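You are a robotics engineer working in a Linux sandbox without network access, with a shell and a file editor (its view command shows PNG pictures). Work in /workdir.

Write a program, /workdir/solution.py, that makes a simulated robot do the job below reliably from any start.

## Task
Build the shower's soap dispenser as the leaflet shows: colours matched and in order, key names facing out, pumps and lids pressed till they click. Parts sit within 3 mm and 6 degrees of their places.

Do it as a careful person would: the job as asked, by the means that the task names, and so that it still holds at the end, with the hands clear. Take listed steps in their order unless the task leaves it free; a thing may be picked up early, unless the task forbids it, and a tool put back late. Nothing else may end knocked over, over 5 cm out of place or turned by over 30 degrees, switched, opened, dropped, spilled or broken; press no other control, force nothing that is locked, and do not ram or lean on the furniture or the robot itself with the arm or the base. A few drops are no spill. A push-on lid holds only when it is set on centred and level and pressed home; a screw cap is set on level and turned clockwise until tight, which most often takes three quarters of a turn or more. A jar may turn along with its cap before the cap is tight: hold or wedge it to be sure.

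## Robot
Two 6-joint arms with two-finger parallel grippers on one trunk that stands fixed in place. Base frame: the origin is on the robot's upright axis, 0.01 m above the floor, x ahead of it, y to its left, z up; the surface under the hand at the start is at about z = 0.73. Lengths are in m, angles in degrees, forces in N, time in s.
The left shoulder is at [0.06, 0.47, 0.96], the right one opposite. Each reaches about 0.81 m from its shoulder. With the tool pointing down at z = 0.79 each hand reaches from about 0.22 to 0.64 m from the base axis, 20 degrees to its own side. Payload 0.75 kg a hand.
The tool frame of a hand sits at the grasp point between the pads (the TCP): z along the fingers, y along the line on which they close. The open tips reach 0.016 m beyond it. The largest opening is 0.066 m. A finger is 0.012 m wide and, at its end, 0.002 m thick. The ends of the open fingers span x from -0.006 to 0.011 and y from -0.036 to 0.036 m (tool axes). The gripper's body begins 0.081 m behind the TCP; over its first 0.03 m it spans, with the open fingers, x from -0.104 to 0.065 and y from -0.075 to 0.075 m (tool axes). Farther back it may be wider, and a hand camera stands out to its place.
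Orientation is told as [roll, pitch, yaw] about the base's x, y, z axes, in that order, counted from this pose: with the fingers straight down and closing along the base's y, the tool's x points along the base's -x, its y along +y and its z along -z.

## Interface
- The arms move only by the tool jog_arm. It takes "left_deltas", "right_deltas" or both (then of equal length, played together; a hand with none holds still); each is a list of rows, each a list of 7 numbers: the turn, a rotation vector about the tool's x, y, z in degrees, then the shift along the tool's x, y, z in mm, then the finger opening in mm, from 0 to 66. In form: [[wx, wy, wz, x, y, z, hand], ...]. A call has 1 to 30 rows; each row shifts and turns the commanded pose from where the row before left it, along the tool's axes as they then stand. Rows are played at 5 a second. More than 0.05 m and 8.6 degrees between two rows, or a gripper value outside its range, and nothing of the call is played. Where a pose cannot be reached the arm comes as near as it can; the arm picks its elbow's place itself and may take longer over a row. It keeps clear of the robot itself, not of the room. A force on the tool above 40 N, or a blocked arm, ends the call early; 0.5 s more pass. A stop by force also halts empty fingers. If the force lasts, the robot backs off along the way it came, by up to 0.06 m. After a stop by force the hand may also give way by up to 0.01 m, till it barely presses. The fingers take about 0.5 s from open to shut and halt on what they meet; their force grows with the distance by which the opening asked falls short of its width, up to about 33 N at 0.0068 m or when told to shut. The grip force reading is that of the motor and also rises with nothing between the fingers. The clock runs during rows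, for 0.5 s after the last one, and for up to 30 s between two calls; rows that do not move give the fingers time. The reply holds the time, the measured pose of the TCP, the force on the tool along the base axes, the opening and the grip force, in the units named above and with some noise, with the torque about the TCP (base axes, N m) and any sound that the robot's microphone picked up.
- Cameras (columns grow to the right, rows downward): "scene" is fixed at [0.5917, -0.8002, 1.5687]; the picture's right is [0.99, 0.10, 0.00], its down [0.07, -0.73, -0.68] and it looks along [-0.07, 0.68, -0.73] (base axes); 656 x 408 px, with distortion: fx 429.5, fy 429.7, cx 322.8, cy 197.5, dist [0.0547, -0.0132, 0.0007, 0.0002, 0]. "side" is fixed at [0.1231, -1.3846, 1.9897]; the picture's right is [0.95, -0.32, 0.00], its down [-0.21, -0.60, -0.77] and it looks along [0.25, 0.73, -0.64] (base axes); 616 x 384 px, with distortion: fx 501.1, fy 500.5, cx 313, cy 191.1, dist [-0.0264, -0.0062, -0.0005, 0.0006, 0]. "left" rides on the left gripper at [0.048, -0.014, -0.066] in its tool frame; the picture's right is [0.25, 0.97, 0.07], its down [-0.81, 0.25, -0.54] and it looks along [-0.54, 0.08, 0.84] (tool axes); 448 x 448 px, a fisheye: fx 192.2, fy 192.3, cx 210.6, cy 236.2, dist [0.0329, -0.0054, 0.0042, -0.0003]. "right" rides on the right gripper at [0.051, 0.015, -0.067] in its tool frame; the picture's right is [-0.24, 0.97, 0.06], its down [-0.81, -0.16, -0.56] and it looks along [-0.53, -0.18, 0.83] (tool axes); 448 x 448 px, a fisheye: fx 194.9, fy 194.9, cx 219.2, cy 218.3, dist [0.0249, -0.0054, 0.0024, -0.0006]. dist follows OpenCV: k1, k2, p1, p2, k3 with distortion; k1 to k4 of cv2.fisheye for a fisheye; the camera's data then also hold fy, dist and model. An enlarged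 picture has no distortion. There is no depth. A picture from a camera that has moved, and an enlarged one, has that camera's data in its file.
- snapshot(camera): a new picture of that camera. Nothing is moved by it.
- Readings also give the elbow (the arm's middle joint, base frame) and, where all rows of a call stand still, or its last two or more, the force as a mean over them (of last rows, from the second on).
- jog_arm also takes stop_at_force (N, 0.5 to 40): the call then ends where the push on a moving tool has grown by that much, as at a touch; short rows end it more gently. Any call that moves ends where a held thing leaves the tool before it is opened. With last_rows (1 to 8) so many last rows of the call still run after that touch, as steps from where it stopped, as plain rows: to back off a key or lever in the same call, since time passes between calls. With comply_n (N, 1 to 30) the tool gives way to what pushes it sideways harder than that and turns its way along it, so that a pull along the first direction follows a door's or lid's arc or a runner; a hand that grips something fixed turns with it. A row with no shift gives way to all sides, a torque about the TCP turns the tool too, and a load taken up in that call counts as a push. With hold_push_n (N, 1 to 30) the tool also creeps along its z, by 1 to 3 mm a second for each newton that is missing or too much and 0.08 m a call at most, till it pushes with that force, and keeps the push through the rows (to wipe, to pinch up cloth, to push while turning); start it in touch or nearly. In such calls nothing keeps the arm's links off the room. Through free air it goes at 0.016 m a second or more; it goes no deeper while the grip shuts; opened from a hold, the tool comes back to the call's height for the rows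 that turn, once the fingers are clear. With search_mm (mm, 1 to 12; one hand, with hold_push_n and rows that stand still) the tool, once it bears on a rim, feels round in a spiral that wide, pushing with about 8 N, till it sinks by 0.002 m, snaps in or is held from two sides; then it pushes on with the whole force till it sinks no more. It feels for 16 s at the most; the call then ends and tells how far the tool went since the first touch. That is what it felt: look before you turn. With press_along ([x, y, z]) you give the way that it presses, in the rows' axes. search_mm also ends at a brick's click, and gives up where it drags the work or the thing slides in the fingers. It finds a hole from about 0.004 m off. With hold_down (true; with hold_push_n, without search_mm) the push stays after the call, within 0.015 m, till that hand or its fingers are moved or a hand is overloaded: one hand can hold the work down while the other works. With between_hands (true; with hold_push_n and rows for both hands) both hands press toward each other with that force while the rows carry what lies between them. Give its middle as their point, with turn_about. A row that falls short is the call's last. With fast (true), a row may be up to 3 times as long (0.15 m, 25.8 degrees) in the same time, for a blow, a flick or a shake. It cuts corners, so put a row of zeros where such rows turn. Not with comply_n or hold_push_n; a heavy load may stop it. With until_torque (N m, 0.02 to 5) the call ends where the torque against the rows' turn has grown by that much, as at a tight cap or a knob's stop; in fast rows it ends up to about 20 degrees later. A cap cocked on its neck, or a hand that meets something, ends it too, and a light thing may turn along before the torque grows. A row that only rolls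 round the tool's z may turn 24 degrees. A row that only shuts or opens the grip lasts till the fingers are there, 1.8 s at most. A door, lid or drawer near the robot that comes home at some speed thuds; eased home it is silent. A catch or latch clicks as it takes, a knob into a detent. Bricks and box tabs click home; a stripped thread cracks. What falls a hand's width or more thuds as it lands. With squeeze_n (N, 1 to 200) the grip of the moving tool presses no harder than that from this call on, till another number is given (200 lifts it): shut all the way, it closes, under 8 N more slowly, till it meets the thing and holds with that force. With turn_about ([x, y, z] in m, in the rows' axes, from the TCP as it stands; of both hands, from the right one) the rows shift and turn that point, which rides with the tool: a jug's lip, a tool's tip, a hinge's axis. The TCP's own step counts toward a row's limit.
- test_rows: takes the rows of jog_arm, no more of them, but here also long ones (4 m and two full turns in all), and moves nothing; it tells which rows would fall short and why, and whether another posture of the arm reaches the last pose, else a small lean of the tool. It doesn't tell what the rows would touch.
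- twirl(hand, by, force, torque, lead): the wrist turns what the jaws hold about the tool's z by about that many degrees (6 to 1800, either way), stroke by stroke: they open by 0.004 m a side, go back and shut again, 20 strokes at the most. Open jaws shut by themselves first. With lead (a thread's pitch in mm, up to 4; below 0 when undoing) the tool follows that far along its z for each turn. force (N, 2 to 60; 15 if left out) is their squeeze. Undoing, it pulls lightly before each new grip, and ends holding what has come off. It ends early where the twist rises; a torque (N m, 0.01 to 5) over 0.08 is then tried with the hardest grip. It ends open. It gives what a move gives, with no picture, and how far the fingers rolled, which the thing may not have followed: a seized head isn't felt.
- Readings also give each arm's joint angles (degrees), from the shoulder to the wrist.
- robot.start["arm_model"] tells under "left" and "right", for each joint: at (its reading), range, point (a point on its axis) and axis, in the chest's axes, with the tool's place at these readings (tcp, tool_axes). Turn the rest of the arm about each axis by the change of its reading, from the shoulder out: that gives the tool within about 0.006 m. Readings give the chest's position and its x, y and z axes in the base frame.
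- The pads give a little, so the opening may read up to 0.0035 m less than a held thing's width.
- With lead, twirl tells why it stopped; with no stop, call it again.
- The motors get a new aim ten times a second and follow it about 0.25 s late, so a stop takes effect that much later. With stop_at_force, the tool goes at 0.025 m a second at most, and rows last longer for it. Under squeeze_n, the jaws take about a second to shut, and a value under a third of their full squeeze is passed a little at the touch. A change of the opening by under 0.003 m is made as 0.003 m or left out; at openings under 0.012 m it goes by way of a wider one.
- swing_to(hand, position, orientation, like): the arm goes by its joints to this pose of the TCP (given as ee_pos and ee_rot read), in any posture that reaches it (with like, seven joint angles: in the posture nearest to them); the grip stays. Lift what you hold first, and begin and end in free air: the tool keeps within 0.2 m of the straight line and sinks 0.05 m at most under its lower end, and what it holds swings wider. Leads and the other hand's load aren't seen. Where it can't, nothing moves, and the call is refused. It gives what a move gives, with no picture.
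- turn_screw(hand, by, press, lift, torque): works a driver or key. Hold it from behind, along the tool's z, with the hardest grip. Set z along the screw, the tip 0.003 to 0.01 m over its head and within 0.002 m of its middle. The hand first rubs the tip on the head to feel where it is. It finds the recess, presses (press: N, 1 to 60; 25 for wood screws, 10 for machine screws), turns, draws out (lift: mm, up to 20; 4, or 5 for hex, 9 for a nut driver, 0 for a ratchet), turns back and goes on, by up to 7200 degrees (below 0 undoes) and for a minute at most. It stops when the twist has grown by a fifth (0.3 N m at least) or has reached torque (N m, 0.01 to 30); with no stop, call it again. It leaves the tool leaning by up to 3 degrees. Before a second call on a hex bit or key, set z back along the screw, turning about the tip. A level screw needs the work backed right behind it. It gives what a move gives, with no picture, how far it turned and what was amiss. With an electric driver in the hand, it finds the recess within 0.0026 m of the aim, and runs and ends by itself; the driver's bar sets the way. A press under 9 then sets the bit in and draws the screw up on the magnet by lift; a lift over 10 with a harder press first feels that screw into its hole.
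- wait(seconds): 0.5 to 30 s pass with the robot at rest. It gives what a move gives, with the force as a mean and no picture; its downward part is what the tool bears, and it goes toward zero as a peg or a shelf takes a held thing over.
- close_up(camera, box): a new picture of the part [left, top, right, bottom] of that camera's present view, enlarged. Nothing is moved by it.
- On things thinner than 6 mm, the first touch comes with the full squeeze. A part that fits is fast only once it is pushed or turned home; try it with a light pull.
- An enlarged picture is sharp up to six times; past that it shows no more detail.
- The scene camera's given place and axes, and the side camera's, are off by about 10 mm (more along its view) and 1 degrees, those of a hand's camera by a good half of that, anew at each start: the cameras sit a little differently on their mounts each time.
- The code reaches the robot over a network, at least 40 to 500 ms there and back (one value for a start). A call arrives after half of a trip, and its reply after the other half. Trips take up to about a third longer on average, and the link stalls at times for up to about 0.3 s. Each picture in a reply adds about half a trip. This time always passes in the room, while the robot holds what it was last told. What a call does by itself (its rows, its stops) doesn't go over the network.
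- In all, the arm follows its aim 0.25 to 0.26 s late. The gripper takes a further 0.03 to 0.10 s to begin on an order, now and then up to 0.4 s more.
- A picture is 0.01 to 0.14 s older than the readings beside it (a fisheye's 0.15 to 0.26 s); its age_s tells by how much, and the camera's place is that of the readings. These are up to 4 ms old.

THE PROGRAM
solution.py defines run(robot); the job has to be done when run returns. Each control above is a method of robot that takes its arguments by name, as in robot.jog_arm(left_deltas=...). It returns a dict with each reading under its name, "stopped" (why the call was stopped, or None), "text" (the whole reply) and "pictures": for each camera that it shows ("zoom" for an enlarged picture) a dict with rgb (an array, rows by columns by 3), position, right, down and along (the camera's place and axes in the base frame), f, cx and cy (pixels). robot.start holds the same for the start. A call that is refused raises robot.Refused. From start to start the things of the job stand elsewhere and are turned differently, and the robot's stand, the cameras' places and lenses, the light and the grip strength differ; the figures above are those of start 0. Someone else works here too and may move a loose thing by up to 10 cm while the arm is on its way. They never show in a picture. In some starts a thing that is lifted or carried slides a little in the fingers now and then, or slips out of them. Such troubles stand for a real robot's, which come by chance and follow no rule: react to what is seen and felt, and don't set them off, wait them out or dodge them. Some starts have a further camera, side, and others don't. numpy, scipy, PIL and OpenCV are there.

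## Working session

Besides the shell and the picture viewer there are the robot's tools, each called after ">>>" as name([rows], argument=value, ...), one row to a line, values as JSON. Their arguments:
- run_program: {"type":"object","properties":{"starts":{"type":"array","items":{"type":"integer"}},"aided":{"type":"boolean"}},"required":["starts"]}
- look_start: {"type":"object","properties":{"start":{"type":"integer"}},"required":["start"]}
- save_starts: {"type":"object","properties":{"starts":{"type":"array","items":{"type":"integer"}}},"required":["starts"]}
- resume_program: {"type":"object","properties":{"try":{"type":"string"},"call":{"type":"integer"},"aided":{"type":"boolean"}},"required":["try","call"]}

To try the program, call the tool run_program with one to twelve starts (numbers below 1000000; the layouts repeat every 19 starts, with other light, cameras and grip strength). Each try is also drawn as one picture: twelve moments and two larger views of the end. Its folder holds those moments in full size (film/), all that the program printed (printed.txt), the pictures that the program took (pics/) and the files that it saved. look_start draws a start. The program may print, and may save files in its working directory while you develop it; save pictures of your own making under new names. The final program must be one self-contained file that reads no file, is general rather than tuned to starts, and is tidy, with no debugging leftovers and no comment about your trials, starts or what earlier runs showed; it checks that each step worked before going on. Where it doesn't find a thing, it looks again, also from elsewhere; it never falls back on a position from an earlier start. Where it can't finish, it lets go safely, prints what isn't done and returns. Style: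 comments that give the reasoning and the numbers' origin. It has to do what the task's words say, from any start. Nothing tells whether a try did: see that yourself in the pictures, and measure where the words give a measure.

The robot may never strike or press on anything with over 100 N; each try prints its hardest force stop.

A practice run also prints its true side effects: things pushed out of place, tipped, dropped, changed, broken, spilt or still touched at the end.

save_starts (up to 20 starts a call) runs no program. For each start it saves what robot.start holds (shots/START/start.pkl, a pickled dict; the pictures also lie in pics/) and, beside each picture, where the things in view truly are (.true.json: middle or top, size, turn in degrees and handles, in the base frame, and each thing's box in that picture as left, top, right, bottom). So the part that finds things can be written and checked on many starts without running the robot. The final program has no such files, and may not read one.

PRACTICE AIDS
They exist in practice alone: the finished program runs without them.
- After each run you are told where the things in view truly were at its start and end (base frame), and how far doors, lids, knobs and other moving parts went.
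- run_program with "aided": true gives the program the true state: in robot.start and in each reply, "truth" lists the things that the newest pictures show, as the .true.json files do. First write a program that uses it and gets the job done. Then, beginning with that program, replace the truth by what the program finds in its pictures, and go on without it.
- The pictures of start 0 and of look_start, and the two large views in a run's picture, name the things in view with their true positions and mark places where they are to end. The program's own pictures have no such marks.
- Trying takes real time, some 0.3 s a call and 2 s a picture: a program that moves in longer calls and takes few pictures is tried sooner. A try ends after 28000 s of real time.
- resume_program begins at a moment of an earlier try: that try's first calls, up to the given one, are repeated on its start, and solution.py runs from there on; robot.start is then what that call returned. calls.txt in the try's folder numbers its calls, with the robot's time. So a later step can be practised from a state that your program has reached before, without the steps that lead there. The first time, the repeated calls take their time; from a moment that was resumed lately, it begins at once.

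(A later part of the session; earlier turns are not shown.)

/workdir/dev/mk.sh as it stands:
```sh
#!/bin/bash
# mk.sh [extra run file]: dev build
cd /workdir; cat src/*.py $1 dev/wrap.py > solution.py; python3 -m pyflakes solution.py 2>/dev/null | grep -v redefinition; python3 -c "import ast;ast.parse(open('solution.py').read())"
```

```bash
cd /workdir && cat src/i_find.py src/j_plan.py; cat dev/wrap.py
```

```text
# ---------------------------------------------------------------- finding the leaflet and the parts
# A tint is (log red / green, log blue / green), which hardly changes with brightness or shade.
TINTS = {"green": (-0.3, -0.3), "orange": (0.48, -0.5), "purple": (0.2, 0.38), "blue": (-0.45, 0.5), "grey": (0, 0)}
LEAN = spin(EX, -30.3 * DEG)        # of the leaflet on its flap


def tints(view, points):
    """The picture's tints at these points of the room."""
    columns, rows = np.round(view.pixels(points)).astype(int).clip(0, view.size - 1).T
    levels = np.log(view.rgb[rows, columns] + 6.0)
    return levels[:, [0, 2]] - levels[:, [1]]


def colours(room, view, points):
    """The name of the colour at each point; "table" where there is none of the parts' colours."""
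    cast, table = room.casts[view.camera]
    return np.array([*TINTS, "table"])[cdist(tints(view, points), [*(cast + list(TINTS.values())), table]).argmin(1)]


def learn_casts(room, views):
    """Each camera's tint of the white deck and of the table."""
    deck = carry(room.base.pose, np.array(list(itertools.product(range(-105, 106, 10), (-22, 20), [DECK + 4]))) * MM)
    table = carry(room.base.pose, lattice(0.18, 0.02) * [2.5, 1, 0])
    for camera in {view.camera for view in views}:
        seen = [np.vstack([tints(view, points[view.shows(points, room.things)]) for view in views
                           if view.camera == camera]) for points in (deck, table)]
        room.casts[camera] = [np.median(values, axis=0) if len(values) else np.zeros(2) for values in seen]


def close_ups(room, thing, margin, count=2, without=None):
    """Enlarged pictures of a thing from the cameras that see it best."""
    points, merits = thing.hull(0.0)[::18], {}
    for camera in [*room.arms, *room.fixed]:
        lens = room.lens(camera)
        share = lens.shows(points, room.but(thing)).mean()
        if share > 0.25 and camera != without:
            merits[camera] = share ** 2 * np.sqrt(lens.focal[0] / norm(lens.eye - thing.middle))
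    return [room.take(camera, thing.hull(margin)) for camera in sorted(merits, key=merits.get, reverse=True)[:count]]


def best_views(room, views, point, count):
    """The views that show a point of the table largest."""
    views = [view for view in views if view.shows(point[None], room.things)[0]]
    return sorted(views, key=lambda view: norm(view.eye - point) / view.focal[0])[:count]


def find_leaflet(room, views):
    """The leaflet, which leans somewhere behind the base, and its size; None if the views do not show it."""
    near = best_views(room, views, carry(room.base.pose, np.array([0.1, 0.3, 0.1])), 10)

    def likeliest(feet, size, step):
        poses = (feet[:, None] @ spin(EZ, np.arange(-2, 3) * step / 0.15) @ LEAN).reshape(-1, 4, 4)
        found = [(score, size, pose) for size in size + np.arange(-2, 3) * step / 0.3 for score, pose in
                 sweep(near, leaflet_shape().scaled(size), poses, lattice(7 * step, step), step, room.things)[:2]]
        return sorted(found, key=lambda entry: -entry[0])

    feet = room.base.pose @ shift([(x, 0.27, 0) for x in np.arange(-0.4, 0.41, 0.1)])
    for _, size, pose in likeliest(feet, 1.02 * room.scale, 16 * MM):
        _, size, pose = likeliest(pose[None] @ inverse(LEAN), size, 6 * MM)[0]
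        leaflet = Thing(leaflet_shape().scaled(size), pose)
        leaflet.place.allow(2, 8, 0.03)
        sightings = room.sightings(views, [leaflet])
        fit(sightings, [leaflet.place], (6, 4, 2.5, 0))
        print("leaflet", round(quality(sightings), 2), round(size / room.scale, 3), (inverse(room.base.pose) @ leaflet.pose)[:3, 3].round(3))  #DEV
        if quality(sightings) > 0.77:
            return leaflet, size
    return None


def colour_order(room, views, leaflet, size):
    """The colours in the leaflet's view from above, from left to right."""
    hues = np.zeros((3, 2))
    for view in views + close_ups(room, leaflet, 0.02):
        for hue, x in zip(hues, (49, 99, 149)):     # the three keys in that panel, mm from the card's middle and foot
            points = carry(leaflet.pose, lattice(4 * MM, 2 * MM, EX, EZ) + np.array([x, 0, 26]) * size * MM)
            hue += (tints(view, points[view.shows(points, room.things)]) - room.casts[view.camera][0]).sum(0)
    return [max(SOAPS, key=lambda soap: hue @ unit(np.array(TINTS[soap]))) for hue in hues]


def read_leaflet(room, views):
    """Find the leaflet and its order of colours in these views, or else in new ones from nearer by."""
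    for x in (0.1, -0.2, 0.3, 0):
        found = find_leaflet(room, views)
        order = colour_order(room, views, *found) if found else []
        if len(set(order)) == 3:
            room.leaflet, room.order = found[0], order
            return
        overlook(room, carry(room.base.pose, np.array([x, 0.25, 0.15])), lambda rays: -rays @ room.base.pose[:3, 1])
        views = views[4:] + room.take_all()
    raise Trouble("the leaflet cannot be made out")


def agreement(room, part, views):
    """How well these views show a part where it is thought to be; each view may be a millimetre or two off."""
    copies = [Thing(part.shape, part.pose, 0, 1) for _ in views]
    sightings = [Sighting(view, copy, room.but(part)) for view, copy in zip(views, copies)]
    fit(sightings, [copy.place for copy in copies], (2, 0))
    return quality(sightings)


def refine(room, part, views):
    """Fit a part that lies on the table to these views; returns how well it fits."""
    part.believe(part.pose, (0.5, 0.5, 8 * part.turnable), (4, 4, 1))
    fit(room.sightings(views, [part]), [part.place])
    gap = room.clearance(np.pad(part.hull(0.0), ((0, 0), (0, 1))), (part, room.fence), table=False)
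    return agreement(room, part, views) if gap > -5 * MM else 0.0


def name_side(room, key, views):
    """Above zero if the key's name and white stripes are on its -y face, below zero if on the other."""
    verdict = 0.0
    for view, side in itertools.product(views, (-1, 1)):
        face = np.array(list(itertools.product(range(-12, 13, 3), [side * 10], np.arange(14, 32, 0.5))))
        points = carry(key.pose, face * MM * room.scale)
        shown = view.shows(points, room.but(key))
        facing = side * key.pose[:3, 1] @ unit(view.eye - key.middle)
        if facing > 0.2 and shown.mean() > 0.7:
            strength = norm(tints(view, points[shown]) - room.casts[view.camera][0])
            pale = (strength < 0.5 * np.percentile(strength, 80)).mean()
            print("   pale", key, view.camera, side, round(facing, 2), round(pale, 2))  #DEV
            verdict += -side * facing * np.clip(pale / 0.2 - 1, -1, 1)
    return verdict


def overlook(room, target, merit=lambda rays: rays[:, 2]):
    """A picture of a spot of the table by the nearer hand; from steeply above, unless other directions are asked for."""
    arm = min(room.arms.values(), key=lambda arm: norm(arm.shoulder[:3, 3] - target))
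    room.park(room.other(arm))
    room.look_from_best(arm, target + lattice(0.02, 0.01) + 5 * MM * EZ, (0.3, 0.42), merit)
    return room.take(arm.side)


def tour(room):
    """Pictures of the whole table from close above, from its left end round the base to its right end."""
    spots = ((-0.4, -0.1), (-0.45, 0.15), (-0.2, 0.1), (0, 0.13), (0.2, 0.1), (0.45, 0.15), (0.4, -0.1))
    views = [overlook(room, carry(room.base.pose, np.array([x, y, 0]))) for x, y in spots]
    room.park_both()
    return views


class TableMap:
    """The colours that views show on a grid over the table, at the height of the flattest part."""
    STEP, HEIGHT = 4 * MM, 13 * MM

    def __init__(self, room, views):
        self.room, self.views, self.names, self.weights = room, [], [], []
        # The base is bolted to the middle of a table that is 1.3 m wide, 0.21 m from its front edge.
        x, y = np.meshgrid(np.arange(-0.63, 0.63, self.STEP), np.arange(-0.224, 0.42, self.STEP))
        self.size, self.floor = x.shape, carry(room.base.pose, np.c_[x.ravel(), y.ravel(), np.zeros(x.size)])
        self.cells, self.tree = self.floor + self.HEIGHT * EZ, KDTree(self.floor[:, :2])
        for view in views:
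            self.add(view)

    def add(self, view):
        rays = view.eye - self.cells
        self.views.append(view)
        self.names.append(colours(self.room, view, self.cells))
        # Near and steep views smear a tall thing least.
        shown = view.shows(self.cells - rays * self.HEIGHT / rays[:, 2:], self.room.things)
        self.weights.append(shown * view.focal[0] * rays[:, 2] ** 2 / norm(rays) ** 3)

    def explain(self, thing):
        """Discount what a known thing covers."""
        local = inverse(thing.pose)
        near = np.array(self.tree.query_ball_point(thing.middle[:2], thing.radius + 0.2))
        for view, weights in zip(self.views, self.weights):
            weights[near] *= ~thing.shape.hides(carry(local, view.eye), carry(local, self.cells[near]), 4 * MM)

    def votes(self, colour):
        """For each cell, the share of the views that show this colour there."""
        return sum(w * (names == colour) for w, names in zip(self.weights, self.names)) / (sum(self.weights) + 30)

    def guesses(self, kind, tumble, votes, cell, views):
        """The best few poses of a kind of part that would cover this cell and lie on voted cells all along."""
        shape = self.room.shapes[kind.name]
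        radius = Thing(shape, np.eye(4)).radius
        near = np.array(self.tree.query_ball_point(self.floor[cell, :2], radius + 0.01))
        poses = resting_poses(kind, shape, [tumble], min(15, 6 * MM / radius / DEG))
        cores = carry(poses, fill(*shape.bounds)[:, :3])[:, None, :, :2]
        support = np.array([votes[self.tree.query(core + self.floor[near, None, :2])[1]].mean(-1) for core in cores])
        found = []
        for pose, backed in zip(poses, support > max(0.15, np.sort(support, axis=None)[-4000:][0])):
            if backed.any():
                places = self.floor[near[backed]]
                middle = places.mean(0)
                found += sweep(views, shape, [shift(middle) @ pose], places - middle, self.STEP, self.room.things)
        return [pose for _, pose in sorted(found, key=lambda entry: -entry[0])[:5]]

    def identify(self, colour, votes, cell, thorough):
        """The part of this colour that lies at a cell, or None. A thorough look goes near and tries every face."""
        room, kinds = self.room, dict.fromkeys(self.room.lacking(colour))
        if thorough:
            self.add(overlook(room, self.cells[cell]))
        spot = Thing(Shape().cone((45, 0), (45, 60)).rings((45, 5), (45, 60)), shift(self.floor[cell]))
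        close = close_ups(room, spot, 0.02)
        views = close + best_views(room, self.views, self.cells[cell], 3)
        best, best_match = None, 0.55
        report = []  #DEV
        for kind, tumble in [(kind, tumble) for kind in kinds for tumble in kind.tumbles[:None if thorough else 1]]:
            for pose in self.guesses(kind, tumble, votes, cell, views):
                part = Part(kind, colour, room.shapes[kind.name], pose)
                match = refine(room, part, views)
                report.append((round(float(match), 2), kind.name, tumble, int(np.arctan2(part.pose[1, 0], part.pose[0, 0]) / DEG)))  #DEV
                if match > best_match:
                    best, best_match = part, match
        print("identify", colour, round(votes[cell], 2), self.floor[cell].round(3), [v.camera for v in close], sorted(set(report))[::-1][:6])  #DEV
        if best:
            best.views = views
            if best.kind.name == "key":
                if abs(name_side(room, best, close)) < 0.25:
                    overlook(room, best.middle, lambda rays: abs(rays @ best.pose[:3, 1]))
                    close = close_ups(room, best, 0.01)
                if name_side(room, best, close) < 0:
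                    best.believe(best.pose @ spin(EZ, np.pi))
        return best

    def find_parts(self, thorough):
        """Add to the room the parts that it lacks and that show in the views."""
        for colour in TINTS:
            tried = np.zeros(len(self.cells), bool)
            for _ in range(len(self.room.lacking(colour)) + 6):
                votes = self.votes(colour)
                blobs = cv2.GaussianBlur(votes.reshape(self.size), (0, 0), 2).ravel() * ~tried
                if blobs.max() < 0.2 or not self.room.lacking(colour):
                    break
                part = self.identify(colour, votes, blobs.argmax(), thorough)
                if part:
                    self.room.parts.append(part)
                    self.explain(part)
                else:
                    tried |= norm(self.cells - self.cells[blobs.argmax()]) < 0.03


def search(room, views):
    """Find the parts that the room lacks: by these views, and then by ever new ones."""
    for again in (False, True, True):
        if any(map(room.lacking, TINTS)):
            TableMap(room, (tour(room) if again else views) + room.take_all()).find_parts(thorough=True)


# ---------------------------------------------------------------- choosing grips and stopovers

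SPARE = 10 * MM         # the fingers open this much wider than the part
# Costs: of one more pick and place, of a grasp that is worth avoiding, of one that may graze, and of what cannot be done.
TRIP, AWKWARD, GRAZING, HOPELESS = 2, 3, 10, 60


@dataclasses.dataclass
class Move:
    """One pick and place."""
    arm: Arm
    grasp: np.ndarray   # the tool's pose in the part's frame
    width: float
    flaw: float         # above zero for a makeshift grasp
    goal: np.ndarray    # the part's pose afterwards


def seat_of(room, kind, station):
    """The pose in which a part belongs at a station: -1 is the left one, 1 the right one."""
    return room.base.pose @ shift(np.array([station * PITCH, *kind.seat]) * room.scale * MM)


def open_stations(room, kind):
    return [station for station in ([0] if kind.name == "bar" else [-1, 0, 1])
            if not any(part.seated and part.kind is kind and norm((part.pose - seat_of(room, kind, station))[:3, 3]) < 0.01
                       for part in room.parts)]


@contextlib.contextmanager
def supposing(part, pose):
    """Think of a part as lying elsewhere."""
    kept = part.holder, part.place, part.rest
    part.holder = None
    part.believe(pose)
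    yield
    part.holder, part.place, part.rest = kept


def grasps_of(kind, holds, scale):
    """Tool poses in a part's frame, from all round each hold's axis, and the widths that they grip."""
    grasps, widths = [], []
    for height, width, axis, bite in holds:
        approach = EX if axis[2] else -EZ
        for sign in (1,) if kind.round and not axis[2] else (1, -1):
            upright = frame(np.column_stack([np.cross(sign * axis, approach), sign * axis, approach]))
            tilts = spin(EY, np.arange(0, 1 if axis[2] else 360, 10) * DEG)
            grasps.extend(rise(height * scale * MM) @ upright @ tilts @ shift(bite * MM * EZ - TIP))
            widths += [width * scale * MM] * len(tilts)
    return np.array(grasps), np.array(widths)


class Planner:
    """Rates the ways to grip one part and to bring it somewhere."""

    def __init__(self, room, part, ignore=(), holds=None):
        self.room, self.part, self.ignore, self.arms = room, part, [part, *ignore], list(room.arms.values())
        self.turns = spin(EZ, np.arange(0, 360, part.kind.repeats) * DEG)
        self.grasps, self.widths = grasps_of(part.kind, holds or part.kind.holds, room.scale)
        self.flaws = np.zeros(len(self.grasps))
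        if part.holder:     # the grip as it really is comes last
            self.add([inverse(part.holder.load[1])], part.holder.width + PADS, part.flaw)

    def add(self, grasps, widths, flaws):
        self.grasps, self.widths = np.concatenate([self.grasps, grasps]), np.r_[self.widths, widths]
        self.flaws = np.r_[self.flaws, flaws]

    def rate(self, arm, tools, widths, rough=False):
        """The cost of gripping in each of these tool poses. A rough one leaves out what the hand would meet."""
        room, costs = self.room, np.full(len(tools), np.inf)
        # The fingers have to close nearly level to come down on both sides of the part.
        able = (abs(tools[:, 2, 1]) < 0.5) & (tools[:, 2, 2] < 3 * (tools[:, 2, 3] - room.table) - 0.2)
        joints = arm.solve(lifted(tools[able], [0, HOVER / 2, HOVER]))
        margin = arm.margin(joints).min(0)
        # Best are joints far from their ends, a wrist that is little twisted and a hand that points down.
        awkward = (1 - margin / 25).clip(0) ** 2 + 0.1 * norm(joints[0][:, [3, 5]]) ** 2 + 1 + tools[able, 2, 2]
        costs[able] = np.where(margin > 0, awkward + 3 * abs(tools[able, 2, 1]), np.inf)
        for width in () if rough else set(widths[able][margin > 0]):
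            balls = np.hstack(arm.balls(joints[:, (margin > 0) & (widths[able] == width)], min(width + SPARE, WIDEST)))
            # The fingertips are steered by sight; the bulky rest of the hand is known less well.
            fine = balls[0, :, 3] < 5 * MM
            tips, rest = (room.clearance(balls[:, chosen], self.ignore, 0.012) for chosen in (fine, ~fine))
            tight = 2 * (1 - tips / (4 * MM)).clip(0) ** 2 + 3 * (1 - rest / (12 * MM)) ** 2
            # The balls are a few millimetres too large, so as a last resort they may overlap a thing by that much.
            overlap = -np.minimum(tips, rest + MM) / MM
            costs[np.isfinite(costs) & (widths == width)] += tight + (overlap > 0) * (GRAZING + 5 * overlap)
        return costs

    def stances(self, arm, pose, rough=False):
        """For each grasp of the part at a pose, the cost of the best way to stand the arm, and that tool pose."""
        tools = pose @ self.turns @ self.grasps[:, None]
        costs = self.rate(arm, tools.reshape(-1, 4, 4), self.widths.repeat(len(self.turns)), rough)
        best = np.arange(len(tools)), costs.reshape(len(tools), -1).argmin(1)
        return costs.reshape(len(tools), -1)[best].clip(0, HOPELESS), tools[best]

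    def costs(self, pose, rough=False):
        """The cost of each grasp at a pose, for one arm and then for the other."""
        return np.concatenate([self.stances(arm, pose, rough)[0] for arm in self.arms])

    def improvise(self, arm, height, width, axis, bite):
        """Add grasps of a hold that are askew, off its middle or with the very tips; they only serve for carrying."""
        part, random, size = self.part, self.room.random, np.ptp(self.part.shape.bounds, axis=0)
        tries = random.uniform(-1, 1, (20000, 5))
        for jitter in (0.08, 0.04, 0.02, 0):     # each round varies the best of the round before
            yaw, lean, tilt, slide, back = tries.T
            grips = spin(EZ, yaw * np.pi) @ spin(EX, lean * 30 * DEG) @ spin(EY, np.pi + tilt * 80 * DEG)
            grips = rise(height * self.room.scale * MM) @ frame(part.pose[:3, :3].T) @ grips
            grips[:, size.argmax(), 3] += slide * (size.max() - np.median(size)) / 4
            grasps = grips @ rise((bite - abs(back) * (1.6 * bite - 4.5)) * MM) @ shift(-TIP)
            askew = np.arccos(abs(grips[:, :3, 1] @ carry(self.turns, axis).T).max(1).clip(0, 1)) / (20 * DEG)
            flaws = np.where(askew < 2, 0.5 + askew ** 2 + slide ** 2 / 2 + back ** 2, np.inf)
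            # Askew, the part needs more room between the pads, which are about 15 mm wide there.
            widths = (width * self.room.scale + 5 * np.round(askew)) * MM
            able = np.flatnonzero(flaws + self.rate(arm, part.pose @ grasps, widths, rough=True) < HOPELESS)[:250]
            costs = flaws[able] + self.rate(arm, part.pose @ grasps[able], widths[able])
            best = able[costs.argsort()]
            tries = random.normal(tries[best[:15]], jitter * np.array([0.6, 2, 1, 3, 3]), (100, len(best[:15]), 5))
            tries = tries.reshape(-1, 5).clip(-1, 1)
        best = best[:sum(costs < HOPELESS):10][:3]
        self.add(grasps[best], widths[best], flaws[best])

    def picks(self):
        """The cost of each grasp of the part where it is now."""
        if self.part.holder:
            costs = np.full((2, len(self.grasps)), float(HOPELESS))
            costs[self.arms.index(self.part.holder), -1] = 0
            return costs.ravel()
        costs = self.costs(self.part.pose)
        if costs.min() > AWKWARD:
            for arm, hold in itertools.product(self.arms, self.part.kind.holds):
                self.improvise(arm, *hold)
            costs = self.costs(self.part.pose)
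        return costs + np.tile(self.flaws, 2)

    def stopovers(self, count):
        """Poses in which the part could be set down on free spots of the table, and how cramped each is."""
        room, part = self.room, self.part
        usual = min(abs(part.pose[2, 2] - np.cos(np.array([0, part.kind.tumbles[0]]) * DEG))) < 0.2
        rests = resting_poses(part.kind, part.shape, [0, part.kind.tumbles[0]] if usual else part.kind.tumbles, 360)
        x, y, yaw = room.random.uniform((-0.5, -0.17, 0), (0.5, 0.17, 2 * np.pi), (10 * count, 3)).T
        poses = shift(np.c_[x, y, 0 * x]) @ spin(EZ, yaw) @ rests[room.random.integers(len(rests), size=len(x))]
        # The table ends 0.21 m before the base; what can roll stays farther from that edge.
        edge = np.where(part.kind.round & (abs(poses[:, 2, 2]) < 0.9), -0.13, -0.18)
        poses = room.base.pose @ poses[carry(poses, part.shape.bounds)[..., 1].min(1) > edge]
        reaches = cdist(poses[:, :2, 3], [arm.shoulder[:2, 3] for arm in self.arms])
        free = room.clearance(carry_balls(poses, fill(*part.shape.bounds)), [part], 0.07, table=False)
        # Half of them as near to both arms as can be, for handing a part across.
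        able = np.flatnonzero((free > 0.015) & (reaches.min(1) < 0.65))
        chosen = np.r_[able[:count // 2], able[reaches[able].max(1).argsort()[:count // 2]]]
        return poses[chosen], 1.5 * (1 - free[chosen] / 0.07) ** 2

    def plan(self, goal, aside=False):
        """The first move of the easiest way to a pose, by stopovers if need be or asked for; None if there is none."""
        part, poses, tolls, exact = self.part, [self.part.pose, goal], [0, 0], {0, 1}
        costs = [self.picks(), self.costs(goal) + HOPELESS * np.tile(self.flaws > 0, 2)]
        if aside or min(costs[0] + costs[1]) > min(costs[0]) + min(costs[1]) + TRIP:
            for pose, toll in zip(*self.stopovers(300 if part.turnable else 100)):
                x, y, _ = carry(inverse(self.room.base.pose), pose[:3, 3])
                if not (aside and (abs(x) < 0.25 and y > 0 or norm(pose[:3, 3] - part.middle) < 0.1)):
                    poses, tolls, costs = poses + [pose], tolls + [toll], costs + [self.costs(pose, rough=True)]
        count = len(self.grasps)
        costs = np.array(costs)
        links = np.array([(row + costs).min(1) for row in costs])
        if aside:
            links[1, 0] = HOPELESS
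        while True:
            totals, after = dijkstra(links + tolls + TRIP, indices=1, return_predecessors=True)
            if totals[0] > HOPELESS:
                return None
            way = [after[0]]
            while way[-1] != 1:
                way.append(after[way[-1]])
            if exact.issuperset(way):
                side, grip = divmod((costs[0] + costs[way[0]]).argmin(), count)
                print("plan", part, round(totals[0], 1), "moves", len(way), self.arms[side].side, "grip", grip, costs[[0, way[0]], side * count + grip].round(1))  #DEV
                grasp = inverse(part.pose) @ self.stances(self.arms[side], part.pose)[1][grip]
                return Move(self.arms[side], grasp, self.widths[grip], self.flaws[grip], poses[way[0]])
            for node in set(way) - exact:
                costs[node] = self.costs(poses[node])
                costs[node, costs[node] > GRAZING] = HOPELESS
                links[node] = links[:, node] = (costs[node] + costs).min(1)
                exact.add(node)


def effort(room, part, ignore=()):
    """The cost of the easiest plain grasp of a part where it lies."""
    return Planner(room, part, ignore).costs(part.pose).min()


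def next_pair(room, kind, stations):
    """The part and the station to do next: of the easiest way to share out the parts, the hardest piece."""
    parts = [part for part in room.loose if part.kind is kind]
    planner = Planner(room, parts[0], parts)
    picks = [planner.costs(part.pose) for part in parts]
    seats = {station: planner.costs(seat_of(room, kind, station)) for station in stations}

    def costs(order):
        return [min(min(pick + seats[station]), min(pick) + min(seats[station]) + TRIP)
                + 1000 * (part.colour in SOAPS and part.colour != room.order[station + 1])
                for part, pick, station in zip(parts, picks, order)]

    order = min(itertools.permutations(stations), key=lambda order: sum(costs(order)))
    # A part that has stayed on the dispenser after a setback would be in the others' way.
    return max(zip(parts, order), key=lambda pair: (pair[0].hull(0.0)[:, 2].min() > room.table + 0.02, min(seats[pair[1]])))


def in_the_way(room, part, seat):
    """Loose parts to be moved first: those that hinder the grasp of this one, and those that it would shut in."""
    others = [other for other in room.loose if other is not part]
    with supposing(part, seat):
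        shut_in = [other for other in others
                   if norm(other.middle - part.middle) < 0.3 and effort(room, other, others) > AWKWARD]
    for hard in [part, *shut_in]:
        near = {other for other in room.loose if other is not hard and norm(other.middle - hard.middle) < 0.2}

        def cost(ignore):
            return Planner(room, hard, ignore).picks().min()

        plain = cost(())
        alone = cost(near) if plain > AWKWARD else plain
        if plain > alone + TRIP + 0.5:
            yield from [other for other in others if other in near and cost(near - {other}) > alone + 1]
        if hard is not part:
            yield hard


# ---- dev wrapper
import pickle as _pk, time as _tm, traceback as _tb, io as _io, zlib as _zl
np.set_printoptions(suppress=True, linewidth=200, legacy='1.25')
class _Rec:
    def __init__(s, robot):
        s._r = robot; s.start = robot.start; s.Refused = robot.Refused; s._f = open('log.pkl', 'wb'); s._put('start', {}, robot.start); s.n = 0; s.wall = 0; s.truth = robot.start.get('truth'); s.clock = 0
    def _put(s, name, kw, r):
        if isinstance(r, dict):
            r = dict(r); r['pictures'] = {c: dict(p, rgb=cv2.imencode('.png', np.ascontiguousarray(p['rgb']), [cv2.IMWRITE_PNG_COMPRESSION, 1])[1]) for c, p in r.get('pictures', {}).items()}
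        _pk.dump((name, kw, r), s._f); s._f.flush()
    def __getattr__(s, name):
        def call(**kw):
            t = _tm.time(); s.n += 1
            try: r = getattr(s._r, name)(**kw)
            except s.Refused as e:
                s._put(name, kw, str(e)); print('REFUSED', name, e); raise
            s.wall += _tm.time() - t; s._put(name, kw, r); s.truth = r.get('truth') or s.truth; s.clock = r.get('clock', s.clock)
            return r
        return call
def keep(obj, robot, tag=''):
    class P(_pk.Pickler):
        def persistent_id(s, o):
            if o is robot: return 'robot'
            if isinstance(o, Kind): return 'kind ' + o.name
            if isinstance(o, type) and globals().get(o.__name__) is o and o.__module__ == Kind.__module__: return 'class ' + o.__name__
    f = _io.BytesIO(); P(f).dump((obj, robot.start, robot.n)); open('state_%d%s.z' % (robot.n, tag), 'wb').write(_zl.compress(f.getvalue(), 1))
def restore(path, robot):
    class U(_pk.Unpickler):
        def persistent_load(s, k):
            if k == 'robot': return robot
            a, b = k.split()
            return next(x for x in KINDS if x.name == b) if a == 'kind' else globals()[b]
    obj, robot.start, robot.n = U(_io.BytesIO(_zl.decompress(open(path, 'rb').read()))).load()
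    return obj
def show(name,views,ss):
    ims=[]
    for v in views:
        im=v.rgb.copy()
        for s in ss:
            if s.view is v:
                s.search(4); e,w=s.misfit(0)
                for p,k in zip(s.pixels,w): cv2.circle(im,tuple(int(x) for x in np.round(p*16)),16,(0,255,0) if k>.2 else (255,0,0),-1,cv2.LINE_AA,4)
        ims.append(cv2.resize(im,(int(im.shape[1]*448/im.shape[0]),448)))
    cv2.imwrite('d%04d_%s.jpg'%(_rec.n,name),np.hstack(ims)[...,::-1])
def fmt(d): return (d[:6]/np.repeat([DEG,MM],3)).round(1)
_run = run
def run(robot):
    global _rec
    _rec = r = _Rec(robot); t = _tm.time()
    try: _run(r)
    finally:
        import resource
        print('calls', r.n, 'wall %.0f in calls %.0f cpu %.0f clock %.0f MB %d' % (_tm.time() - t, r.wall, _tm.process_time(), r.clock, resource.getrusage(0).ru_maxrss / 1000))
import builtins as _b
_out = open('out.txt', 'w')
def print(*a, **k):
    _b.print(_rec.n, *a, **k, file=_out, flush=True)
    if a and str(a[0]).startswith(('calls', 'Not done', 'Done', '!')): _b.print(*a, **k)
```

```bash
cd /workdir && dev/mk.sh && wc -l solution.py && df -h /workdir | tail -1 && du -sh runs && ls runs | tail -15
```

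```text
2185 solution.py
/dev/vda        252G   14G   68G  17% /
12G	runs
032_start124
033_start127
034_start126
035_start139
035_start140
035_start141
035_start142
035_start143
035_start144
035_start145
035_start146
035_start147
035_start148
035_start149
036_start145
```

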